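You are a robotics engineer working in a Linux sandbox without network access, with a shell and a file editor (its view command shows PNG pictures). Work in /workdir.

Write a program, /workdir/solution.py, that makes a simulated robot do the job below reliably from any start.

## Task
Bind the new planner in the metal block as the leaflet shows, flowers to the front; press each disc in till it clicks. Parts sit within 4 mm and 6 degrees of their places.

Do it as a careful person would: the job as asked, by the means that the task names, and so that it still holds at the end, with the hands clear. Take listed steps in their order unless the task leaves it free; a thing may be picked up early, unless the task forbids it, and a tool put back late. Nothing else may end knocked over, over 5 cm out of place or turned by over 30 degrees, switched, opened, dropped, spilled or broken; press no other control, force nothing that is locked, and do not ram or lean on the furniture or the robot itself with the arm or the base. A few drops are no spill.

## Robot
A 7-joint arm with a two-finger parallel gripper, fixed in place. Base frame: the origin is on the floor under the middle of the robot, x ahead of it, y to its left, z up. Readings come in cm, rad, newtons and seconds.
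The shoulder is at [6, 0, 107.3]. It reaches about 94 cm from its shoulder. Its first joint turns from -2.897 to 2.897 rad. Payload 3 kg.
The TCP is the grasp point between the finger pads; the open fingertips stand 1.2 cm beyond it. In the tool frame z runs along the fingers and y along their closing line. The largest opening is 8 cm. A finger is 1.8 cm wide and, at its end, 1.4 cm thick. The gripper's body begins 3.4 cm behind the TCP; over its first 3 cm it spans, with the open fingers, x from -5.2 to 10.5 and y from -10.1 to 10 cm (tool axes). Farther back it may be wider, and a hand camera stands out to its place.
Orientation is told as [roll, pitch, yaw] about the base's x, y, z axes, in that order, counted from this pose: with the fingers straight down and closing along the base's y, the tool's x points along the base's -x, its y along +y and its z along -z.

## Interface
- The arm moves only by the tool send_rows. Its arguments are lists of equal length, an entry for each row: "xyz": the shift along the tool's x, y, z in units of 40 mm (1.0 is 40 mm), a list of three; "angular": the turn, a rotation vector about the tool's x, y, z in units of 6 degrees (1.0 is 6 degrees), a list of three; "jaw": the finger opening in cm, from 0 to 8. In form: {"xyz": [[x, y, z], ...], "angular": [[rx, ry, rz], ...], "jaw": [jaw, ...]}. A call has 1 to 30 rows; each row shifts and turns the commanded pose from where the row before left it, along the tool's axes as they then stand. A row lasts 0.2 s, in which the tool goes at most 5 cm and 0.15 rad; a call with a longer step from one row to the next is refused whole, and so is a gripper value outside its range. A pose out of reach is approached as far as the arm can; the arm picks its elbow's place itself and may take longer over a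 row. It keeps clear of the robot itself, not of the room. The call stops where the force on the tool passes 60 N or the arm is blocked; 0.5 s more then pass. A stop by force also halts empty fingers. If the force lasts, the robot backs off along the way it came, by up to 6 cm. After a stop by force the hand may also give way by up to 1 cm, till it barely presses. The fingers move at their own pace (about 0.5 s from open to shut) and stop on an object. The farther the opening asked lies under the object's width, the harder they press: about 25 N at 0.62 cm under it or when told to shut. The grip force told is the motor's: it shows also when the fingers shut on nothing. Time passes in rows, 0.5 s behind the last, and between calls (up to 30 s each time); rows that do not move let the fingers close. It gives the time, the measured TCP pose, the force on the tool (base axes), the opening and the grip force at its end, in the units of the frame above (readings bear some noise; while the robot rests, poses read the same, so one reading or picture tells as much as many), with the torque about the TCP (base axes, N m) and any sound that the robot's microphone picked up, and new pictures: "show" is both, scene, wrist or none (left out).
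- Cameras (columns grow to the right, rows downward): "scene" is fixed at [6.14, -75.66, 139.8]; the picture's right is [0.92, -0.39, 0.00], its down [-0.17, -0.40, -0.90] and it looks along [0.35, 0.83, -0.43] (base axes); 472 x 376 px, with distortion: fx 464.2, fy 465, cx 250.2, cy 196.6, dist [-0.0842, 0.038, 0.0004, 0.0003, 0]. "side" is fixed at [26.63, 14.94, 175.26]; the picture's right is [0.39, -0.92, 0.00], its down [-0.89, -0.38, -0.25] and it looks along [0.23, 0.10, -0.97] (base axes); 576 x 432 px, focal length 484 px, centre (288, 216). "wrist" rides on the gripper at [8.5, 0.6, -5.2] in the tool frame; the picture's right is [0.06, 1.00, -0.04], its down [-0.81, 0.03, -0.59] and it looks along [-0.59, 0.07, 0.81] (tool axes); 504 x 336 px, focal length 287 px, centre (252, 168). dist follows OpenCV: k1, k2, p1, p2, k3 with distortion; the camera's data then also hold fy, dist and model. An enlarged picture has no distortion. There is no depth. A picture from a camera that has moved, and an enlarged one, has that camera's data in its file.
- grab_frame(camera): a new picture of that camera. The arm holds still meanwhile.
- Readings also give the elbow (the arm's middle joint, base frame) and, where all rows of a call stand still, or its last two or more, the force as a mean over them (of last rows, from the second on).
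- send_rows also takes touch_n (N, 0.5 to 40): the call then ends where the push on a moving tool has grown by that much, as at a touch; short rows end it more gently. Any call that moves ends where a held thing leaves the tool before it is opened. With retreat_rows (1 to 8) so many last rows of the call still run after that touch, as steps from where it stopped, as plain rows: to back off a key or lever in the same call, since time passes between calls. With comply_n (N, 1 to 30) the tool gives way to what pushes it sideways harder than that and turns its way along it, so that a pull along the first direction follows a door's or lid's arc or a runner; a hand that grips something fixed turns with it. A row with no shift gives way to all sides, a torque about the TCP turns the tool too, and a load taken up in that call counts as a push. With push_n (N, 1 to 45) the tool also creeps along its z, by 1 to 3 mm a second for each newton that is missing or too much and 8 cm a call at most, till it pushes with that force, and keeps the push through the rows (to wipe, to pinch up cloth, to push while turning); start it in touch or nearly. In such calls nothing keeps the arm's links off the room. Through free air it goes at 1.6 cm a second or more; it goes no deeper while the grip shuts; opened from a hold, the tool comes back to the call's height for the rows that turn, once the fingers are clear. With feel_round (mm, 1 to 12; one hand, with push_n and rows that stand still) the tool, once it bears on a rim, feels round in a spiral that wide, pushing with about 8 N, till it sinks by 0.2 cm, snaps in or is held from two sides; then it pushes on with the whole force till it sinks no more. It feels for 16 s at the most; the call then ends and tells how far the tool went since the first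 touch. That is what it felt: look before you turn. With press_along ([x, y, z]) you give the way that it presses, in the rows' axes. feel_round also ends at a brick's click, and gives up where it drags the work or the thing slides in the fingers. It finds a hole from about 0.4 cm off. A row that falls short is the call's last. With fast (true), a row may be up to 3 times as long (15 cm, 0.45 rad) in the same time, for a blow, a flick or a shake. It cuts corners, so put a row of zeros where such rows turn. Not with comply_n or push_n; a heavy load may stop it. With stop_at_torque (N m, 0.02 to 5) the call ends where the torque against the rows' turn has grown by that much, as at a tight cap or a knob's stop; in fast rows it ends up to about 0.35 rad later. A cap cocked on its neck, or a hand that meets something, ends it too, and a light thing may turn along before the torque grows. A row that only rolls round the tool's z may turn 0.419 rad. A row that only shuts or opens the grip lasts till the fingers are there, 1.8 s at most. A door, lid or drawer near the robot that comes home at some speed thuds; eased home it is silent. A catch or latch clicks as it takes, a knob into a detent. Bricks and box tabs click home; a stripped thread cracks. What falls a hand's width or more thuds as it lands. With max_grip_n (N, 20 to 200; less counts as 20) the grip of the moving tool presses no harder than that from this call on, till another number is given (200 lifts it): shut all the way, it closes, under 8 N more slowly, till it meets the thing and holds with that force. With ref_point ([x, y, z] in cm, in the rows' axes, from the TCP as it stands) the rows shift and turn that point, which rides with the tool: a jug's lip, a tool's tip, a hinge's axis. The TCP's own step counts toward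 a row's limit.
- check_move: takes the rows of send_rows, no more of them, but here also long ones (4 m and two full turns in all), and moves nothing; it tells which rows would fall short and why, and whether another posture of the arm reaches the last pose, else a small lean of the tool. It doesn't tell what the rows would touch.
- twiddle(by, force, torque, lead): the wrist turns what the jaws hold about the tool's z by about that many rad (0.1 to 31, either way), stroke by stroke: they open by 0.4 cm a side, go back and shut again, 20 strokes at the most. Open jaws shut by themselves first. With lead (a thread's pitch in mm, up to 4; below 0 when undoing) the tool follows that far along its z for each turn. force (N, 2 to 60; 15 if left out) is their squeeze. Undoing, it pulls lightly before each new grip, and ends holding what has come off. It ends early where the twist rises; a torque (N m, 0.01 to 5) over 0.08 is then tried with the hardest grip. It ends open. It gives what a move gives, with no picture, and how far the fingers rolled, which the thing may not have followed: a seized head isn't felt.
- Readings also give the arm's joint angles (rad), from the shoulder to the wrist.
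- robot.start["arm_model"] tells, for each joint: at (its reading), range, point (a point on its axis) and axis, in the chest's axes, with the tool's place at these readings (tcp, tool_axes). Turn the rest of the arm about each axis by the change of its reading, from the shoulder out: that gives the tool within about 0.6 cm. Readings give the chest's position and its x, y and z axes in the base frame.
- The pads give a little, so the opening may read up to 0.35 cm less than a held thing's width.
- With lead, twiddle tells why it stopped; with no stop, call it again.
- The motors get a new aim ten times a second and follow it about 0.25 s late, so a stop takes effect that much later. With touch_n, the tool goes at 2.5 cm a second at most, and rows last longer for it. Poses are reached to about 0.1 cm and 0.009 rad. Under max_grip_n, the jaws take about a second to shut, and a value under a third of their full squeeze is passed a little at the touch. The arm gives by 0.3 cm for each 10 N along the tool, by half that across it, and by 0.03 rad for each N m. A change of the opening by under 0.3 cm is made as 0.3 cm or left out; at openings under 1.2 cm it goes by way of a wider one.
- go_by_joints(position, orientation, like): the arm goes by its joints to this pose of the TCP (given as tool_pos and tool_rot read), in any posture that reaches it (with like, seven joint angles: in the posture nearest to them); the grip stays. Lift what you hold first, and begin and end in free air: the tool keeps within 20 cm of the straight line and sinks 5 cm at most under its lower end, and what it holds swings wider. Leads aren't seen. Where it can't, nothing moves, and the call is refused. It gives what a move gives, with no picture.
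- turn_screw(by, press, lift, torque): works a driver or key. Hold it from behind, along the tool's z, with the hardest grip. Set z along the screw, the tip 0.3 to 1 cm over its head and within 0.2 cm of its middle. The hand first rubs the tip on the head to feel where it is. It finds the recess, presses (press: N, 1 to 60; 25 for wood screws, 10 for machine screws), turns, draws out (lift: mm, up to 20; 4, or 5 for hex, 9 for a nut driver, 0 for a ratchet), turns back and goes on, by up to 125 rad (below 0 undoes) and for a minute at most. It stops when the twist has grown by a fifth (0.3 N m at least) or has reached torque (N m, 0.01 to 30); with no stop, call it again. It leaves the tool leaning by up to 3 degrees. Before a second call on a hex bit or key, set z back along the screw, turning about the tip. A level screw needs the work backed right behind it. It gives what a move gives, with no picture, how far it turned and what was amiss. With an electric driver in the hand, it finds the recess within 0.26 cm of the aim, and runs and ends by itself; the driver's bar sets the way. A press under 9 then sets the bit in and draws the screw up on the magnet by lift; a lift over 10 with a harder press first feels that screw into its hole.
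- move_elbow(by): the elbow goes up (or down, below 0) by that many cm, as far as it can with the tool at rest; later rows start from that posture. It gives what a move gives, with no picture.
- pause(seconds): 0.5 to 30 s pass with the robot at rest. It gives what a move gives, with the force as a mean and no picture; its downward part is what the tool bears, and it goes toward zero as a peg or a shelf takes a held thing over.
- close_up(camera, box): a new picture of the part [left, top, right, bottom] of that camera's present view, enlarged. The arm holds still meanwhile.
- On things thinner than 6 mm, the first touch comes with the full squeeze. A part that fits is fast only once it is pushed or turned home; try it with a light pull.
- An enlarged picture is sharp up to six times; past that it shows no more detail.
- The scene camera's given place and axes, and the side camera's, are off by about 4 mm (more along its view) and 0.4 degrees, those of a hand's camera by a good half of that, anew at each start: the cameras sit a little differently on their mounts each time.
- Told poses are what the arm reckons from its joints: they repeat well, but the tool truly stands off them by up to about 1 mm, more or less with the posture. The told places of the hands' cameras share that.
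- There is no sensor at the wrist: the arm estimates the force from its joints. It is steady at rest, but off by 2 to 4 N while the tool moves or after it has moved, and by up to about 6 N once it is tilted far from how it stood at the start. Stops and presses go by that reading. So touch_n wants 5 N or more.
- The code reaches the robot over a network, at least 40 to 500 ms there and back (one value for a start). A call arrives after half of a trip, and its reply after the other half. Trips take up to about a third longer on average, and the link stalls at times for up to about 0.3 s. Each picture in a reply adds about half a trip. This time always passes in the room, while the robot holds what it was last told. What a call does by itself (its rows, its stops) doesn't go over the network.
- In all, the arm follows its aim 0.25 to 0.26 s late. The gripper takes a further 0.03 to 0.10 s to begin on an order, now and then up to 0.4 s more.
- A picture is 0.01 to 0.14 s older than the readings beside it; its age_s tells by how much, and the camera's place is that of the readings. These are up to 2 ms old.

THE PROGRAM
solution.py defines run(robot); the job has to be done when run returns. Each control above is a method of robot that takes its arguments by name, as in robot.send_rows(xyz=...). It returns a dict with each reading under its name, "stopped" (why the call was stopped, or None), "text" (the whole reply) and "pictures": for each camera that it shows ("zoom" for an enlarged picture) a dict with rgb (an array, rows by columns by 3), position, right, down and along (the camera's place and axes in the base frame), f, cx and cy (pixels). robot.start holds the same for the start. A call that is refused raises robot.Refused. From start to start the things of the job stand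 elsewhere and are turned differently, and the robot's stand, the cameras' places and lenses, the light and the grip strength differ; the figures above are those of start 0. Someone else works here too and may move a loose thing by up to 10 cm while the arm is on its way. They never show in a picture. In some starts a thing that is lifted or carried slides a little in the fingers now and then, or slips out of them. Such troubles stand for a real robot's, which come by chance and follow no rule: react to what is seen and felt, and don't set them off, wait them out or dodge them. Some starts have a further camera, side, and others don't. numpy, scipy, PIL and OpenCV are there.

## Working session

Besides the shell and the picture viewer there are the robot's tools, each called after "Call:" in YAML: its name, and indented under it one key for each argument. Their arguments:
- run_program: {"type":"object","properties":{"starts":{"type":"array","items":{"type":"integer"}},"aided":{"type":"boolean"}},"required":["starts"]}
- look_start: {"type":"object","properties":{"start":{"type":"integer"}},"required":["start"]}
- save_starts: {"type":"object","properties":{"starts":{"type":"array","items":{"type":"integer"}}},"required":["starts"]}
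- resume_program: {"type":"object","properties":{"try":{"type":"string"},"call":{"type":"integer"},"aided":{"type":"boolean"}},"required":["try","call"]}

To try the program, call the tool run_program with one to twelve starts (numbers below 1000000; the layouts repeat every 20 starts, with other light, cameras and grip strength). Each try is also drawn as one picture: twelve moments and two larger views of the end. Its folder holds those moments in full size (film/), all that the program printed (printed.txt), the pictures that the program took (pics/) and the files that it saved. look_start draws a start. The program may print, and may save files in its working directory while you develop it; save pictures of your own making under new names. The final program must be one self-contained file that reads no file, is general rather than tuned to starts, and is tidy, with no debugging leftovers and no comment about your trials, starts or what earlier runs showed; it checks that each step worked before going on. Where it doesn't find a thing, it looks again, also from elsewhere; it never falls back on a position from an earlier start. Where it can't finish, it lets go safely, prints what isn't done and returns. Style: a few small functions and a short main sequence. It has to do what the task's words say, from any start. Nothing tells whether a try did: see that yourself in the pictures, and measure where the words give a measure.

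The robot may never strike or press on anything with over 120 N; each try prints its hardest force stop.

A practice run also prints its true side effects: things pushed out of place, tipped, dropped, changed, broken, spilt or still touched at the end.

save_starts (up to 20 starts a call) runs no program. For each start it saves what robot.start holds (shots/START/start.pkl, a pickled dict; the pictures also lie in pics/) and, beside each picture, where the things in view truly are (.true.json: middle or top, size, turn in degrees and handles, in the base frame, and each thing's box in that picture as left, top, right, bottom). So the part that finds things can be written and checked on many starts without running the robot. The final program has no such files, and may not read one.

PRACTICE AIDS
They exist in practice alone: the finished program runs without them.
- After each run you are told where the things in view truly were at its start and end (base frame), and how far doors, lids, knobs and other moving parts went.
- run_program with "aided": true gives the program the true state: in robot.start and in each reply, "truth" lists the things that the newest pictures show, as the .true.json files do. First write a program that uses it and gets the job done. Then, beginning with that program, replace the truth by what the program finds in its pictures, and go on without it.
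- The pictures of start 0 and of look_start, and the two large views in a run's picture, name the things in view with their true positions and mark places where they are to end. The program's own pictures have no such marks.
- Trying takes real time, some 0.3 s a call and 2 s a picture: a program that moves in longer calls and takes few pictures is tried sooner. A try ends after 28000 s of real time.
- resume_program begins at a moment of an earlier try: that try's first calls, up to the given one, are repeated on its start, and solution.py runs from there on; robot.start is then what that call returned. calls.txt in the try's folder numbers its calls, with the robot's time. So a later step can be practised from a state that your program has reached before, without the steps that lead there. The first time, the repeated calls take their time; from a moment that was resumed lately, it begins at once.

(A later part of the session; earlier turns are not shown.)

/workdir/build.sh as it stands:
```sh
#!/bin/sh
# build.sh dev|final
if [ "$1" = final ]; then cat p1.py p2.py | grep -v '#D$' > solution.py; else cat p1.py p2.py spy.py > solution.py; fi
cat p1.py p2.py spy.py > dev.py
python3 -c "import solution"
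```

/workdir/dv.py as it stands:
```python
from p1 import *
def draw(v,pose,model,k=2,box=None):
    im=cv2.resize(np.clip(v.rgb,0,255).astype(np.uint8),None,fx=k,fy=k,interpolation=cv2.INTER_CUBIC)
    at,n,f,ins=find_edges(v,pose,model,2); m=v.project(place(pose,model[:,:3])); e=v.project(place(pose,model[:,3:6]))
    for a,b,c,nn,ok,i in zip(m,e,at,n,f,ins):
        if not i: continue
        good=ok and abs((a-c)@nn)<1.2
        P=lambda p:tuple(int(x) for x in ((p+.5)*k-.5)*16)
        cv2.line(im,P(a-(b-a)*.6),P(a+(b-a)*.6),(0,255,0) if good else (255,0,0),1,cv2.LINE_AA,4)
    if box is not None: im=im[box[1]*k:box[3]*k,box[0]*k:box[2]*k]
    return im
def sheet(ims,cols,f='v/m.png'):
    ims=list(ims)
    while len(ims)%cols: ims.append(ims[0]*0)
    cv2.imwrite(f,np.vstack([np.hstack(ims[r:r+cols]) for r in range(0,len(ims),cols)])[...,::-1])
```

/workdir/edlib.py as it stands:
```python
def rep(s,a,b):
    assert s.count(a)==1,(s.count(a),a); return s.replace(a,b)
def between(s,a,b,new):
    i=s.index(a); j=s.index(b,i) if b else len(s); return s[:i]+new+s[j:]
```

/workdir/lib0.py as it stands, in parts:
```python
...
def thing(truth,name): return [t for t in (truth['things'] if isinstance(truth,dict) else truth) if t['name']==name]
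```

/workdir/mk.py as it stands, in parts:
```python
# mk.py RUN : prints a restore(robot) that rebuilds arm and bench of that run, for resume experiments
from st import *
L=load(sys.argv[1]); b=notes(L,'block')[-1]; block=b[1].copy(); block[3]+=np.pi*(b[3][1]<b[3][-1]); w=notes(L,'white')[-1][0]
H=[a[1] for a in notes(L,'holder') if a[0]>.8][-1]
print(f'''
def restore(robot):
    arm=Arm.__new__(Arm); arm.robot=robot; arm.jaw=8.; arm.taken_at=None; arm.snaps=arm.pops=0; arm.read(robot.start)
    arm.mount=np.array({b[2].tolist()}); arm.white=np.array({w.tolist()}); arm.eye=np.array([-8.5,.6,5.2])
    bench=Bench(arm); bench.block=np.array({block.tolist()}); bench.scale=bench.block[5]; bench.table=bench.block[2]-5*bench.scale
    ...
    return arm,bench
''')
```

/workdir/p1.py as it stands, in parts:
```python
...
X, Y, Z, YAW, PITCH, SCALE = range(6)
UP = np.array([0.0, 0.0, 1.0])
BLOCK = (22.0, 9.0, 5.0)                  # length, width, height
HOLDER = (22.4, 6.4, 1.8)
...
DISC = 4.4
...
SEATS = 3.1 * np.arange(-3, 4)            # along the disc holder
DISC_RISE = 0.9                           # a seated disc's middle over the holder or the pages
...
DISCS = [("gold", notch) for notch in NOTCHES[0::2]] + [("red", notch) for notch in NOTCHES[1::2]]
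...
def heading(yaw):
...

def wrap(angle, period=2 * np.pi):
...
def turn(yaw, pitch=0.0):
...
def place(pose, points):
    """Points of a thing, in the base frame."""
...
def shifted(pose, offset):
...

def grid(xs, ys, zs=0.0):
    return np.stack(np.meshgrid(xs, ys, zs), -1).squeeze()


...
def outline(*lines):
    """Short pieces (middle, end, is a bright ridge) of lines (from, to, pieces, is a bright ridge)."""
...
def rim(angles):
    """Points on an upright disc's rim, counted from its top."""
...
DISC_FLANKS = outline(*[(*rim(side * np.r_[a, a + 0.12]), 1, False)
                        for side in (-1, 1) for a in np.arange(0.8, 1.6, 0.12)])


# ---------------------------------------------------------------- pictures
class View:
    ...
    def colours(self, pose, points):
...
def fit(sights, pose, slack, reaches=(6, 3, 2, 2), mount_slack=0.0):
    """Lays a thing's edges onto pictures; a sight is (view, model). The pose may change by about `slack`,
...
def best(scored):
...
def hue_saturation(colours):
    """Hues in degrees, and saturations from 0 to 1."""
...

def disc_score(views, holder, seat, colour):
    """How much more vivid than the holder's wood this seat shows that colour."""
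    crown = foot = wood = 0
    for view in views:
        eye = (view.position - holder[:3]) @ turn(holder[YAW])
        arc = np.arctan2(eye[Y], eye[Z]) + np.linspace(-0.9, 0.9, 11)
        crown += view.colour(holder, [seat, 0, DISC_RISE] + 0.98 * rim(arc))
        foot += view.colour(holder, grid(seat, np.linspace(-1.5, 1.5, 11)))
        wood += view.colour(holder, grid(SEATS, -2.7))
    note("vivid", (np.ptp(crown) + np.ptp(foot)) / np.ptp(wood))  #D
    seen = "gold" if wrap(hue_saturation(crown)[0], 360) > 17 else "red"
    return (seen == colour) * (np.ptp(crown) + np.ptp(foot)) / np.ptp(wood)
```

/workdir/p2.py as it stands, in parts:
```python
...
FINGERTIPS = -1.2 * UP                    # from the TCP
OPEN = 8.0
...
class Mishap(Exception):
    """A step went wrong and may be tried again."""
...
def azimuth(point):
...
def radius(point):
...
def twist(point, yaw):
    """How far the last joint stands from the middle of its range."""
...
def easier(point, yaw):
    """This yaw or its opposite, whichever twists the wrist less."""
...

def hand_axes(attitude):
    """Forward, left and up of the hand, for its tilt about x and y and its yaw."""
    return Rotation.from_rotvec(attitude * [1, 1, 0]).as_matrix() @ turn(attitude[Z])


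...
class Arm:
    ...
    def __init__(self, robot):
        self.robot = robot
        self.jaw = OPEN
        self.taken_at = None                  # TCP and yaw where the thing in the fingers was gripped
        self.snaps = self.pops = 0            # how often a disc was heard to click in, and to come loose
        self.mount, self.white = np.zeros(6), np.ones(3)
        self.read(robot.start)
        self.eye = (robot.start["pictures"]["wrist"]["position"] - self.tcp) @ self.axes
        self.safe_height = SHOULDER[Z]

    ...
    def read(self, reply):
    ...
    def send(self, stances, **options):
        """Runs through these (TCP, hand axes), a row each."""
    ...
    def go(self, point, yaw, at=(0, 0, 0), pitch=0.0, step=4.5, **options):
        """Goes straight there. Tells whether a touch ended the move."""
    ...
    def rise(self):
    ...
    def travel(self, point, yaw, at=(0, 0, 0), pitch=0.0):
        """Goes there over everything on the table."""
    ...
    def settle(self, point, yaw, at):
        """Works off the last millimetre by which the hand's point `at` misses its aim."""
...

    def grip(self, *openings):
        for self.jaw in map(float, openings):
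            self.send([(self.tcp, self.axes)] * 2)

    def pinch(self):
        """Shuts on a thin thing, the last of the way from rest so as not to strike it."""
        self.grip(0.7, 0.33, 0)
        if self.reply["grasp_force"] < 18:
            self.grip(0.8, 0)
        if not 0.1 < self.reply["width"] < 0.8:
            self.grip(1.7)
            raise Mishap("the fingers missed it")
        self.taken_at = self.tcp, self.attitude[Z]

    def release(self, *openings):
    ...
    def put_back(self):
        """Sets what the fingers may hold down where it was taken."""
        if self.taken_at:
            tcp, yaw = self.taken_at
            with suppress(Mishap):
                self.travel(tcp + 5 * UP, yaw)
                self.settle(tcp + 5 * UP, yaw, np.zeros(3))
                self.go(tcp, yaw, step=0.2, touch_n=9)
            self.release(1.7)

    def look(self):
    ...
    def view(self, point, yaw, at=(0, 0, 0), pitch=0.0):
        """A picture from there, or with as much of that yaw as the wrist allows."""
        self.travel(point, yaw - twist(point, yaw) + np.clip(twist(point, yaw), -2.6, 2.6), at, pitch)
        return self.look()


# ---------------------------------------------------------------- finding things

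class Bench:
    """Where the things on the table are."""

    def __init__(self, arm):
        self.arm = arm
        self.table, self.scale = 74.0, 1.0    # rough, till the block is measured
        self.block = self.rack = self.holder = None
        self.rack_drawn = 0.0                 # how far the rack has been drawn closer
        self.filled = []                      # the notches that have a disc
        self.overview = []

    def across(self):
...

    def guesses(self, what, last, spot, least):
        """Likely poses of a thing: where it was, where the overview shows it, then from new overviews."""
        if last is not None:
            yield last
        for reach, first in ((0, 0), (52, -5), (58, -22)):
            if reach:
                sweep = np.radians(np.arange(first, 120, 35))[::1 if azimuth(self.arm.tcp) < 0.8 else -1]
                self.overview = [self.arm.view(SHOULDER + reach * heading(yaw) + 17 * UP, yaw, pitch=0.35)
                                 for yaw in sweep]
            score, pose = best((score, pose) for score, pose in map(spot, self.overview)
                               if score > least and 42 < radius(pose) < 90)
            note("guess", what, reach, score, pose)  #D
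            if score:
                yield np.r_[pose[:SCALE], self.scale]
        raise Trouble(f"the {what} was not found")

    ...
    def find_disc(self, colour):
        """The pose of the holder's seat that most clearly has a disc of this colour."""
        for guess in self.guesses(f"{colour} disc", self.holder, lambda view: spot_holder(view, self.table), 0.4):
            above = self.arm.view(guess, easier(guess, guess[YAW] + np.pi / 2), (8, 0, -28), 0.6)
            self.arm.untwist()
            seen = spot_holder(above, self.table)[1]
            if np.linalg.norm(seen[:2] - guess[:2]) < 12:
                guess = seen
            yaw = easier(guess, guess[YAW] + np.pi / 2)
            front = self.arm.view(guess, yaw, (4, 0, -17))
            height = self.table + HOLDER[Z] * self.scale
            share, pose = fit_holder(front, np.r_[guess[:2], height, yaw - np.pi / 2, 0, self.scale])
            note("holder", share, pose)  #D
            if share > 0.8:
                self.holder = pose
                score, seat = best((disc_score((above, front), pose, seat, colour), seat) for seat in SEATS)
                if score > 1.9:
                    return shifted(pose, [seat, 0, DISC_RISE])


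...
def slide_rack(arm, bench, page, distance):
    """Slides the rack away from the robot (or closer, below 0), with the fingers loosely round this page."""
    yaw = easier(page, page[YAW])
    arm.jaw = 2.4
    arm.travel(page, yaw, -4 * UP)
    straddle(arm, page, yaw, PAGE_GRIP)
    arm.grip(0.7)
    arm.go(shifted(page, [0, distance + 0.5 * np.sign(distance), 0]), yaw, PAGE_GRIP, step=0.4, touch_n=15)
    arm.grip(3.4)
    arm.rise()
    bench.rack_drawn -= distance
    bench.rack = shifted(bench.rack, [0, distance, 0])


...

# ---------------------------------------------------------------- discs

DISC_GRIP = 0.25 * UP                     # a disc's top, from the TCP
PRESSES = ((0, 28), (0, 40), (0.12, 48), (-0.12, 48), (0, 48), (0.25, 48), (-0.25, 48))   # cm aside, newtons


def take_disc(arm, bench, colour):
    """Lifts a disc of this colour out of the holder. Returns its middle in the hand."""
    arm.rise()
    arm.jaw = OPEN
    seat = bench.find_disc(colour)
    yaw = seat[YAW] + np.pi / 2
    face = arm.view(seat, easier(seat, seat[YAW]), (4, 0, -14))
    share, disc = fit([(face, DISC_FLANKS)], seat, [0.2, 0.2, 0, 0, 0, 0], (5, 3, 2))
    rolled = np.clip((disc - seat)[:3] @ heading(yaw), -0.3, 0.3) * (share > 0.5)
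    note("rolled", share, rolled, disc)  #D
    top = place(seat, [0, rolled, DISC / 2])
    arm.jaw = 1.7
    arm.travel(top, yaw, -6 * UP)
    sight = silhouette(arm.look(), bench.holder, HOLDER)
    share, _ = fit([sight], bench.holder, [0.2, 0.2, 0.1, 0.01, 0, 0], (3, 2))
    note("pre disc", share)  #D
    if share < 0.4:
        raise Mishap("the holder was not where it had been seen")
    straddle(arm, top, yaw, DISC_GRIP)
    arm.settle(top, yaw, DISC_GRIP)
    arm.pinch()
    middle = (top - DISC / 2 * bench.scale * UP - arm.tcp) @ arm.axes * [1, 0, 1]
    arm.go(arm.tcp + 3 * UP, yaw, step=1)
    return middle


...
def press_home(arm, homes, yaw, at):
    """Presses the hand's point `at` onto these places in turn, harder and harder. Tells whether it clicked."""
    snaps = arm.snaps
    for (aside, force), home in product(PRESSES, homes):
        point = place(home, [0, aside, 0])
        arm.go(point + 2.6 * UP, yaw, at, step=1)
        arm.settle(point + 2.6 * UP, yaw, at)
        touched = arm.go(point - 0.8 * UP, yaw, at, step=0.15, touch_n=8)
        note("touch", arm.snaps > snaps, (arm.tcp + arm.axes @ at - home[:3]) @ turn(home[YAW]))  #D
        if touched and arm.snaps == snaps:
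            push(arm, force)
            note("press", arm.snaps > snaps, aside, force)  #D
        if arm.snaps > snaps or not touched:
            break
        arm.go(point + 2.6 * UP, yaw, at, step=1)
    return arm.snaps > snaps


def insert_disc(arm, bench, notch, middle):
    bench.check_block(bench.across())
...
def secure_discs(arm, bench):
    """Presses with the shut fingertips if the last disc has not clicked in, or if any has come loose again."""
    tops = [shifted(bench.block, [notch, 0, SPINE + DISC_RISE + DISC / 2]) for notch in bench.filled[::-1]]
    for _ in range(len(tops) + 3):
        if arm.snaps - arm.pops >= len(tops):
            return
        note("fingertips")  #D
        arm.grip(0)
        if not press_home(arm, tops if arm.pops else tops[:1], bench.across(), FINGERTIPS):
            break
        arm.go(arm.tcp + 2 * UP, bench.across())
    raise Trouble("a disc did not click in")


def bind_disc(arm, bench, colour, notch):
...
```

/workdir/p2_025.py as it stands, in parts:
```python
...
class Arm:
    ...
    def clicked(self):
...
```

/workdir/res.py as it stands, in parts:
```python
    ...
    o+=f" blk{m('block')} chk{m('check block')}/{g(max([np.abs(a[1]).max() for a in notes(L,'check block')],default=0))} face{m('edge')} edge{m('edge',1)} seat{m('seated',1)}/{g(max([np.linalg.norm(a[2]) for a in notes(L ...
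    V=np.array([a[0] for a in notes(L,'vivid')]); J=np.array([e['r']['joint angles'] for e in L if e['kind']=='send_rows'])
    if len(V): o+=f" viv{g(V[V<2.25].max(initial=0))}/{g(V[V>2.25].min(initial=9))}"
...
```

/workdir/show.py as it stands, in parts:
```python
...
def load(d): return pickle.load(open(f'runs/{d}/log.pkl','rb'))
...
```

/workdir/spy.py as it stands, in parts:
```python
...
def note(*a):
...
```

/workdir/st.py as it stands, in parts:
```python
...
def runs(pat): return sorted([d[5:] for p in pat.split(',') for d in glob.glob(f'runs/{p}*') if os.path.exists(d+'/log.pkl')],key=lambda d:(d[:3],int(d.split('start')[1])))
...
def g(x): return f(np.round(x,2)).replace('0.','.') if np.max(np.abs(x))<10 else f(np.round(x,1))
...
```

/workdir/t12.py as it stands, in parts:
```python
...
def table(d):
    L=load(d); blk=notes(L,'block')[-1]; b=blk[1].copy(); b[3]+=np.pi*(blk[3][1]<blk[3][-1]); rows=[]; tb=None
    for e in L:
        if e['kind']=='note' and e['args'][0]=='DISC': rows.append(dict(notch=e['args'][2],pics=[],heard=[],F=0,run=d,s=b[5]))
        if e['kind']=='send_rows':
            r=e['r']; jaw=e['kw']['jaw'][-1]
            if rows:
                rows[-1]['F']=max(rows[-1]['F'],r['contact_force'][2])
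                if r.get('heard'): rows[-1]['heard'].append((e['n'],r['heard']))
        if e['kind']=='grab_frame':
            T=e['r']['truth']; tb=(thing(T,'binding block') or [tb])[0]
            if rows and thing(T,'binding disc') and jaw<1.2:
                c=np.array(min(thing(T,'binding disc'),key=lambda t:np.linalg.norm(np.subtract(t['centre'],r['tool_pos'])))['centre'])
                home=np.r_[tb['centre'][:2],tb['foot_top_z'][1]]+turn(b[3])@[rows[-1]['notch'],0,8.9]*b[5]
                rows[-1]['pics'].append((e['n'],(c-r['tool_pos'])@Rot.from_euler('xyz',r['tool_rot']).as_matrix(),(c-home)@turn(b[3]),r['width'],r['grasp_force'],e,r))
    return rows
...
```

View /workdir/v/m.png

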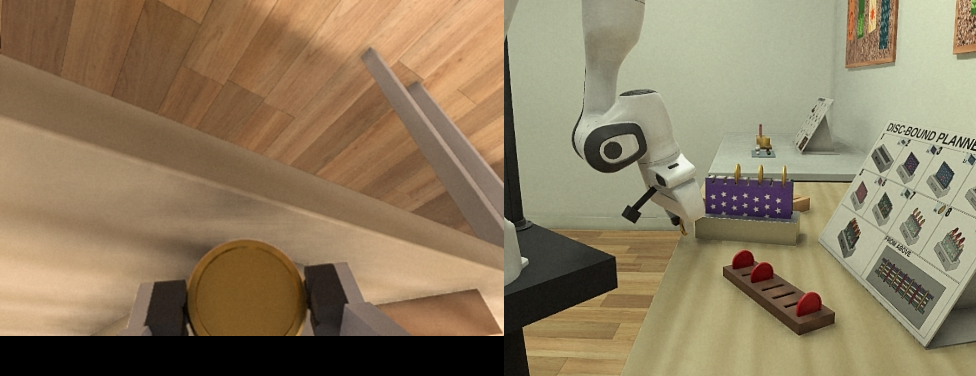

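```bash
cd /workdir
cat > ed5.py <<'EOF'
from edlib import *
s=open('p1_036.py').read()
s=rep(s,'''                        for side in (-1, 1) for a in np.arange(0.8, 1.6, 0.12)])
''','''                        for side in (-1, 1) for a in np.arange(0.8, 1.6, 0.12)])
FLAT_DISC = outline(*[(*rim(np.r_[a, a + 0.2])[:, ::-1], 1, False) for a in np.arange(0, 6.2, 0.2)])
''')
s=between(s,'def disc_score(',None,'''def read_seat(views, holder, seat):
    """How much more vivid than the holder's wood this seat is, and the colour of a disc in it."""
    crown = foot = wood = 0
    for view in views:
        eye = (view.position - holder[:3]) @ turn(holder[YAW])
        arc = np.arctan2(eye[Y], eye[Z]) + np.linspace(-0.9, 0.9, 11)
        crown += view.colour(holder, [seat, 0, DISC_RISE] + 0.98 * rim(arc))
        foot += view.colour(holder, grid(seat, np.linspace(-1.5, 1.5, 11)))
        wood += view.colour(holder, grid(SEATS, -2.7))
    colour = "gold" if wrap(hue_saturation(crown)[0], 360) > 17 else "red"
    return (np.ptp(crown) + np.ptp(foot)) / np.ptp(wood), colour


def spot_flat_disc(view, table):
    """The (share, pose) of the circle of a disc's size that has edges along the largest share of it."""
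    frame, cells = view.frame(table + 1), grid(*[np.arange(-250, 250) / 5] * 2)
    plan = cv2.GaussianBlur(np.log(view.colours(frame, cells) + 20), (0, 0), 0.7)
    across, along = np.nan_to_num(np.gradient(plan, axis=(0, 1)))
    edges = np.sum((along + 1j * across) ** 2, 2)   # squared, so that opposite directions count alike
    spokes = grid(*[np.arange(-12, 13) / 5] * 2) @ [1, 1j, 0]
    ring = spokes ** 2 * (abs(abs(spokes) - DISC / 2) < 0.15)
    shares = sum(cv2.filter2D(part(edges / (abs(edges) + 4e-4)), -1, part(ring / abs(ring).sum()))
                 for part in (np.real, np.imag))
    return shares.max(), shifted(frame, cells.reshape(-1, 3)[shares.argmax()])


''')
open('p1.py','w').write(s)

s=open('p2_036.py').read()
s=rep(s,'''    def grip(self, *openings):
        for self.jaw in map(float, openings):
            self.send([(self.tcp, self.axes)] * 2)
''','''    def grip(self, *openings, **options):
        for self.jaw in map(float, openings):
            self.send([(self.tcp, self.axes)] * 2, **options)

    def check_hold(self, narrowest, widest):
        if not narrowest < self.reply["width"] < widest:
            self.release(widest + 0.9)
            raise Mishap("the fingers missed it")
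        self.taken_at = self.tcp, self.attitude[Z]
''')
s=rep(s,'''        if not 0.1 < self.reply["width"] < 0.8:
            self.grip(1.7)
            raise Mishap("the fingers missed it")
        self.taken_at = self.tcp, self.attitude[Z]
''','''        self.check_hold(0.1, 0.8)
''')
s=rep(s,'''        self.taken_at = None
        self.grip(*openings)
''','''        self.taken_at = None
        self.grip(*openings, max_grip_n=200)
''')
s=rep(s,'''            self.release(1.7)
''','''            self.release(self.reply["width"] + 1.3)
''')
s=rep(s,'''        self.filled = []                      # the notches that have a disc
''','''        self.filled = []                      # the notches that have a disc
        self.empty_seats = []
''')
s=rep(s,'def guesses(self, what, last, spot, least):','def guesses(self, what, last, spot, least, nearest=42):')
s=rep(s,'if score > least and 42 < radius(pose) < 90)','if score > least and nearest < radius(pose) < 90)')
s=rep(s,'''                score, seat = best((disc_score((above, front), pose, seat, colour), seat) for seat in SEATS)
                if score > 1.9:
                    return shifted(pose, [seat, 0, DISC_RISE])
''','''                seats = [(*read_seat((above, front), pose, x), shifted(pose, [x, 0, DISC_RISE])) for x in SEATS]
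                self.empty_seats = [seat for score, _, seat in seats if score < VIVID]
                score, seat = best((score, seat) for score, seen, seat in seats if seen == colour)
                note("vivid", [seat[0] for seat in seats])  #D
                if score > VIVID:
                    return seat

    def find_flat_disc(self):
        """A disc that lies flat, and the hand's yaw that faces the block or holder next to it."""
        for guess in self.guesses("missing disc", None, lambda view: spot_flat_disc(view, self.table), 0.76, 30):
            way = min(way_to(self.block, BLOCK, guess), way_to(self.holder, HOLDER, guess), key=np.linalg.norm)
            yaw = within_wrist(guess, np.arctan2(way[Y], way[X]))
            above = self.arm.view(guess, yaw, (8, 0, -24), 0.6)
            share, disc = fit([(above, FLAT_DISC)], guess, [1, 1, 1, 0, 0, 0], (12, 6, 3, 2))
            note("flat", share, guess, disc)  #D
            if share > 0.7:
                return disc, yaw
''')
s=rep(s,'''# ---------------------------------------------------------------- finding things

''','''# ---------------------------------------------------------------- finding things

VIVID = 1.9                               # a seat that is more vivid holds a disc


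''')
s=rep(s,'''def hand_axes(attitude):''','''def within_wrist(point, yaw):
    """As much of this yaw as the wrist allows."""
    return yaw - twist(point, yaw) + np.clip(twist(point, yaw), -2.6, 2.6)


def hand_axes(attitude):''')
s=rep(s,'''        """A picture from there, or with as much of that yaw as the wrist allows."""
        self.travel(point, yaw - twist(point, yaw) + np.clip(twist(point, yaw), -2.6, 2.6), at, pitch)
''','''        self.travel(point, within_wrist(point, yaw), at, pitch)
''')
s=rep(s,'''# ---------------------------------------------------------------- discs
''','''# ---------------------------------------------------------------- a fallen disc

LEAN = -0.27                              # the pitch that keeps the hand off the pages, beside the block
CORNER_PATH = ((1.3, 1), (1.3, -0.8), (0.9, -1.4), (0.3, -1.7), (4, -1.7))   # back from and over the block's corner


def take_by_rim(arm, bench):
    """Lifts a disc that lies flat, so lightly that it can pivot in the fingers. Returns its middle in the hand."""
    disc, yaw = bench.find_flat_disc()
    size = DISC * bench.scale
    arm.jaw = size + 1
    arm.travel(disc, yaw, -20 * UP)
    if arm.go(disc, yaw, FINGERTIPS - UP, step=0.5, touch_n=8):
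        raise Mishap("the hand met something")
    arm.settle(disc, yaw, FINGERTIPS - UP)
    arm.go(disc, yaw, FINGERTIPS + 2 * UP, step=0.15, touch_n=7)
    arm.grip(size - 1.4, max_grip_n=20)
    arm.check_hold(size - 0.6, size + 0.2)
    middle = np.r_[(disc[:3] - arm.tcp) @ arm.axes[:, X], 0, FINGERTIPS[Z] + 0.2]
    arm.go(arm.tcp + 3 * UP, yaw, step=1)
    return middle


def stand_upright(arm, bench, middle):
    """Brushes the held disc down a corner of the block, which passes between the fingers, till it is upright."""
    corners = [(place(bench.block, [-x * BLOCK[X] / 2, -y * BLOCK[Y] / 2, 0]), bench.block[YAW] + np.arctan2(y, x))
               for x, y in product((-1, 1), repeat=2)]
    corner, yaw = min(corners, key=lambda corner: abs(wrap(corner[1] - azimuth(corner[0]))))
    points = [corner - back * heading(yaw) + over * UP for back, over in CORNER_PATH]
    arm.travel(points[0] + 12 * UP - 3 * heading(yaw), yaw, middle, LEAN)
    for point in points:
        arm.go(point, yaw, middle, LEAN, step=0.4, touch_n=9)
    note("upright")  #D


def return_to_holder(arm, bench, middle):
    """Lowers the held disc into the rearmost empty seat, where the camera clears the other discs."""
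    yaw = easier(bench.holder, bench.holder[YAW])
    seat = min(bench.empty_seats, key=lambda seat: seat[:3] @ heading(yaw))
    arm.travel(place(seat, [0, 0, 5]), yaw, middle, LEAN)
    for along in (0, 0.12, -0.12, 0.24, -0.24, 0.36):
        point = seat[:3] + along * heading(yaw)
        arm.go(point + 1.9 * UP, yaw, middle, LEAN, step=1)
        arm.settle(point + 1.9 * UP, yaw, middle)
        note("reseat", along)  #D
        if not arm.go(point + 0.4 * UP, yaw, middle, LEAN, step=0.1, touch_n=6):
            return arm.release(5.6)
    raise Mishap("it did not enter the holder")


def reach_disc(arm, bench, colour):
    """The seat of a disc of this colour. If the holder has none, a fallen one is stood back in it."""
    for _ in range(4):
        arm.rise()
        arm.jaw = OPEN
        try:
            return bench.find_disc(colour)
        except Trouble:
            if not bench.empty_seats:
                raise
        middle = take_by_rim(arm, bench)
        stand_upright(arm, bench, middle)
        return_to_holder(arm, bench, middle)
    raise Mishap("it did not stay in the holder")


# ---------------------------------------------------------------- discs
''')
s=rep(s,'''    arm.rise()
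    arm.jaw = OPEN
    seat = bench.find_disc(colour)
''','''    seat = reach_disc(arm, bench, colour)
''')
s=between(s,'PRESSES = (','\n\n\ndef take_disc','''PRESSES = ((0, 28), (0, 40), (0.12, 48), (-0.12, 48), (0, 48),   # cm aside and newtons, in turn
           (0.25, 48), (-0.25, 48), (0.4, 48), (-0.4, 48), (0.55, 48), (-0.55, 48))''')
s=rep(s,'harder and harder. Tells whether it clicked."""','harder and harder, till one clicks or yields."""')
s=rep(s,'''        if arm.snaps > snaps or not touched:
            break
        arm.go(point + 2.6 * UP, yaw, at, step=1)
    return arm.snaps > snaps
''','''        if arm.snaps > snaps or not touched:
            if abs(aside) > 0.2:              # the pages lean: draw them upright
                arm.go(arm.tcp + home[:3] - point, yaw, step=0.1)
            return
        arm.go(point + 2.6 * UP, yaw, at, step=1)
    raise Mishap("it did not click in")
''')
s=rep(s,'''        if not press_home(arm, tops if arm.pops else tops[:1], bench.across(), FINGERTIPS):
            break
''','''        press_home(arm, tops if arm.pops else tops[:1], bench.across(), FINGERTIPS)
''')
open('p2.py','w').write(s)
s=open('p1.py').read()
s=rep(s,'''def grid(xs''','''def way_to(pose, size, point):
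    """The shortest level way from a point to a box."""
    local, half = (point - pose)[:3] @ turn(pose[YAW]), np.multiply(size, pose[SCALE] / 2)
    return turn(pose[YAW]) @ (np.clip(local, -half, half) - local) * [1, 1, 0]


def grid(xs''')
open('p1.py','w').write(s)
EOF
grep -n "vivid\|#D" p1_036.py | cut -c1-150; tail -5 p1_036.py | cat -A | cut -c1-80; head -3 p2_036.py; python3 ed5.py && ./build.sh dev && cat > e14.py <<'EOF'

def _run(robot):
    arm,bench=restore(robot)
    bench.filled=[n for _,n in DISCS[:DONE]]; arm.snaps=DONE
    try:
        for colour,notch in DISCS[DONE:DONE+1]:
            note("DISC", colour, notch); bind_disc(arm,bench,colour,notch)
    except Trouble as t: print(t); arm.put_back()
    arm.rise()
EOF
(cat p1.py p2.py spy.py; python3 mk.py 036_start224; echo DONE=3; cat e14.py) > solution.py
```

```text
336:    note("flowers", np.mean((abs(hue - PAGE_HUES["front cover"]) > 50)[saturation > 0]))  #D
349:                note("page", found[-1][1], score, share, pose)  #D
361:    """How much more vivid than the holder's wood this seat shows that colour."""
369:    note("vivid", (np.ptp(crown) + np.ptp(foot)) / np.ptp(wood))  #D
        foot += view.colour(holder, grid(seat, np.linspace(-1.5, 1.5, 11)))$
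        wood += view.colour(holder, grid(SEATS, -2.7))$
    note("vivid", (np.ptp(crown) + np.ptp(foot)) / np.ptp(wood))  #D$
    seen = "gold" if wrap(hue_saturation(crown)[0], 360) > 17 else "red"$
    return (seen == colour) * (np.ptp(crown) + np.ptp(foot)) / np.ptp(wood)$


# ---------------------------------------------------------------- the arm
```

Call:
resume_program:
  try: "036_start224"
  call: 392
  aided: true

```text
start 224: the program ran to its end; ended at 847 s after 107 calls; force stops 0; side effects: none; picture: runs/038_start224/film.png
truly, at the start (base frame, cm): binding block middle [26.6, 49.0, 75.7], turned -153.0 degrees; front cover middle [16.2, 66.5, 79.9], turned -98.0 degrees; pink section middle [20.3, 66.0, 79.6], turned 82.0 degrees; yellow section middle [8.5, 67.6, 79.6], turned 82.0 degrees; blue section middle [24.2, 65.5, 79.6], turned 82.0 degrees; back cover middle [12.3, 67.0, 79.9], turned -98.0 degrees; binding disc middle [53.2, 25.8, 75.9], turned 160.0 degrees; binding disc middle [44.7, 29.3, 75.9], turned -22.0 degrees; binding disc middle [41.8, 30.5, 75.9], turned 155.0 degrees; binding disc middle [39.0, 31.7, 75.9], turned 158.0 degrees; binding disc middle [50.3, 27.0, 75.9], turned -22.0 degrees; binding disc middle [56.0, 24.7, 75.9], turned 158.0 degrees; binding disc middle [47.5, 28.2, 75.9], turned 158.0 degrees; page rack middle [16.3, 66.5, 74.9], turned -98.0 degrees
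truly, at the end (base frame, cm): binding block middle [26.6, 49.1, 75.7], turned -153.0 degrees; front cover middle [25.9, 50.5, 79.9], turned -153.0 degrees; pink section middle [26.2, 49.7, 80.3], turned 26.0 degrees; yellow section middle [26.6, 49.0, 80.3], turned 27.0 degrees; blue section middle [27.0, 48.3, 80.3], turned 27.0 degrees; back cover middle [27.3, 47.8, 79.9], turned -153.0 degrees; binding disc middle [28.9, 50.1, 87.0], turned -153.0 degrees; binding disc middle [45.0, 29.9, 75.9], turned -26.0 degrees; binding disc middle [24.4, 47.9, 87.0], turned -154.0 degrees; binding disc middle [39.4, 32.4, 75.9], turned 154.0 degrees; binding disc middle [19.9, 45.6, 87.0], turned 27.0 degrees; binding disc middle [55.9, 24.5, 75.9], turned 154.0 degrees; binding disc middle [33.4, 52.4, 87.0], turned -153.0 degrees; page rack middle [16.2, 66.5, 74.9], turned -97.0 degrees; disc rack middle [47.7, 28.5, 74.1], turned -26.0 degrees
```

```bash
cd /workdir; python3 - <<'EOF'
s=open('p1.py').read().rstrip('\n')+'\n'; open('p1.py','w').write(s)
EOF
cat > t26.py <<'EOF'
# recoveries: errors of the flat-disc fit, in-hand offset, moves of block/holder, reseat tries
from t12 import *
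full=len(sys.argv)>2
for d in runs(sys.argv[1]):
    L=load(d); on=False; pos={}; o=''
    for e in L:
        if e['kind']=='grab_frame': T=e['r']['truth']
        if e['kind']=='note':
            a=e['args']
            if a[0]=='flat':
                on=True; t=min(thing(T,'binding disc'),key=lambda t:np.linalg.norm(t['centre']-a[3][:3]))
                o+=f"\n  @{n} share{g(a[1])} err{g(a[3][:3]-t['centre'])} r{radius(a[3]):.0f}" if 0 else f"\n  @{n} share{g(a[1])} err{g(a[3][:3]-t['centre'])}"
            if a[0]=='upright': o+=' upright'
            if a[0]=='reseat': o+=f' seat{a[1]}'
            if a[0]=='holder': on=False
        if e['kind']=='send_rows':
            r=e['r']; n=e['n']
            for t in r['truth']:
                if t['name'] in('binding block','disc rack','page rack','leaflet'):
                    c=np.r_[t['centre'][:2],t['yaw']]
                    if on and t['name'] in pos and np.abs(c-pos[t['name']]).max()>.05: o+=f" {t['name'][:5]}@{n}{g(c-pos[t['name']])}"
                    pos[t['name']]=c
            if on and r['stopped']: o+=f' stop@{n}'
            if on and full:
                t=min(thing(r['truth'],'binding disc'),key=lambda t:np.linalg.norm(np.subtract(t['centre'],r['tool_pos']))); R=Rot.from_euler('xyz',r['tool_rot']).as_matrix()
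                o+=f"\n    {n} {r['tool_pos']} F{np.round(r['contact_force']@turn(r['tool_rot'][2]))} w{r['width']} {g(np.subtract(t['centre'],r['tool_pos'])@R)}"
    if o: print(d,o)
EOF
python3 t26.py 038 full; grep -c . runs/038_start224/calls.txt; python3 - <<'EOF'
from st import *
for d in ('038_start224','036_start224'):
    print([round(e['r']['grasp_force']) for e in load(d) if e['kind']=='send_rows' and e['kw']['jaw'][-1]==0][-12:])
EOF
```

```text
038_start224 
  @38 share1. err[.03 .01 -.79]
    40 [22.94, 46.68, 102.12] F[-2.  1.  1.] w5.4 [0.3 -1.9 -15.1]
    41 [25.89, 40.59, 102.1] F[-2.  2. -1.] w5.4 [7.1 -2.1 -15.1]
    42 [25.93, 40.65, 92.65] F[-1.  2. -0.] w5.4 [7.14 -1.98 -5.62]
    43 [26.0, 40.65, 77.67] F[-2.  2.  1.] w5.4 [-.01 .11 -4.27]
    44 [25.92, 40.59, 74.75] F[-1.  2.  2.] w5.4 [.01 .01 -1.35] stop@45
    45 [25.94, 40.6, 74.45] F[-1.  2.  2.] w5.4 [.02 .04 -1.05]
    46 [25.96, 40.58, 74.45] F[0. 1. 2.] w4.19 [.05 .04 -1.05]
    47 [25.92, 40.55, 77.45] F[-1.  2. -2.] w4.19 [.06 -. -1.05]
    48 [26.01, 40.51, 102.15] F[-2.  2. -0.] w4.19 [.08 -.03 -1.05]
    49 [17.49, 35.77, 102.09] F[-1.  1.  0.] w4.19 [.03 -.01 -.99]
    50 [17.49, 35.84, 92.1] F[-2. -0.  2.] w4.19 [.09 .01 -1.06]
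    51 [18.37, 38.47, 80.71] F[-3.  2.  2.] w4.19 [.07 -.02 -1.07]
    52 [18.39, 38.64, 79.99] F[-3.  1. -0.] w4.19 [.1 .01 -1.05] stop@53
    53 [18.4, 38.63, 78.47] F[-1.  1.  1.] w4.19 [.11 .03 -1.04]
    54 [18.43, 38.87, 77.79] F[-7.  1.  3.] w4.19 [.08 .03 -.95] bindi@55[. .1 .]
    55 [18.66, 39.5, 77.29] F[-7.  1.  2.] w4.18 [.08 -.04 -.95]
    56 [17.64, 36.2, 77.28] F[-2.  1. -1.] w4.18 [.09 -.06 -.94] upright
    57 [17.79, 36.18, 102.02] F[-2.  1.  1.] w4.18 [.02 -.01 -.92]
    58 [53.41, 25.71, 102.22] F[ 1.  1. -1.] w4.18 [.1 .05 -.92]
    59 [53.66, 25.8, 81.79] F[0. 4. 2.] w4.18 [.12 .05 -.96]
    60 [53.49, 25.82, 78.65] F[1. 0. 2.] w4.18 [.03 .03 -1.]
    61 [53.58, 25.71, 78.67] F[1. 0. 2.] w4.18 [.05 .02 -.92] seat0 disc @62[.2 . -1.] stop@62
    62 [53.5, 25.81, 77.78] F[-1.  0. -1.] w4.18 [.06 .03 -.93]
    63 [53.37, 25.75, 78.66] F[0. 2. 2.] w4.18 [.07 -.03 -.91]
    64 [53.47, 25.85, 78.66] F[0. 2. 2.] w4.18 [.13 . -1.03]
    65 [53.48, 25.83, 78.66] F[0. 2. 2.] w4.18 [.08 -.05 -.92] seat0.12 disc @66[. .3 -3.]
    66 [53.34, 25.83, 77.21] F[1. 2. 1.] w4.18 [.09 .07 -.97]
    67 [53.34, 25.83, 77.2] F[1. 2. 0.] w5.58 [-.09 -.06 -1.43]
    68 [53.42, 25.86, 102.16] F[2. 2. 1.] w5.58 [0.3 0. -26.4]
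    69 [51.0, 36.77, 102.53] F[-1.  2.  0.] w7.97 [8.1 2.9 -26.8]
    72 [46.35, 25.26, 102.03] F[-2. -0. -1.] w7.97 [3.6 3.1 -26.1]
    73 [46.3, 25.3, 91.99] F[-1.  0.  0.] w7.97 [3.7 3.1 -16.1]
499
[68, 68, 68, 68, 68, 68, 68, 68, 68, 68, 68, 68]
[68, 68, 68, 68, 68, 68, 68, 68, 68, 68, 68, 68]
```

```bash
cd /workdir && cat > ed6.py <<'EOF'
from edlib import *
s=open('p1.py').read()
s=rep(s,"(*rim(np.r_[a, a + 0.2])[:, ::-1], 1, False)","(*0.97 * rim(np.r_[a, a + 0.2])[:, ::-1], 1, False)")
open('p1.py','w').write(s)
s=open('p2.py').read()
s=rep(s,"((1.3, 1), (1.3, -0.8), (0.9, -1.4), (0.3, -1.7), (4, -1.7))   # back from and over the block's corner","((1.3, 1), (1.3, -0.8), (0.9, -1.5), (0.3, -1.9), (4, -1.9))   # back from and over the corner")
open('p2.py','w').write(s)
EOF
python3 ed6.py; cat > h2.py <<'EOF'

_id,_bd=insert_disc,bind_disc
_dropped=set(); _rng=None
def insert_disc(arm,bench,notch,middle):
    global _rng
    if _rng is None: _rng=np.random.default_rng(int(bench.block[0]*1000)%9999)
    k=[n for _,n in DISCS].index(notch)
    if k in(1,3,5,6) and k not in _dropped:
        _dropped.add(k); u=_rng.uniform(-.25,.75); note('DROP',u)
        if u<0: arm.go(arm.tcp+(1+4*u)*15*UP,arm.attitude[Z]); arm.jaw=1.5; arm.taken_at=None; arm.rise()
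        else:
            arm.rise(); a=arm.tcp.copy(); b=np.r_[bench.block[:2],arm.safe_height]; y=arm.attitude[Z]
            arm.go(a+u*(b-a),y+u*wrap(bench.across()-y)); arm.jaw=1.5; arm.taken_at=None; arm.go(b,bench.across())
        arm.grip(1.5); raise Mishap('fake')
    return _id(arm,bench,notch,middle)
def bind_disc(arm,bench,*a):
    try: _bd(arm,bench,*a)
    except Trouble as t: print('LOST',t); arm.put_back()
EOF
cat p1.py p2.py spy.py h2.py > solution.py; sed -i "s/V=np.array(\[a\[0\] for a in notes(L,'vivid')\])/V=np.ravel([a[0] for a in notes(L,'vivid')])/" res.py
```

```text
(no output)
```

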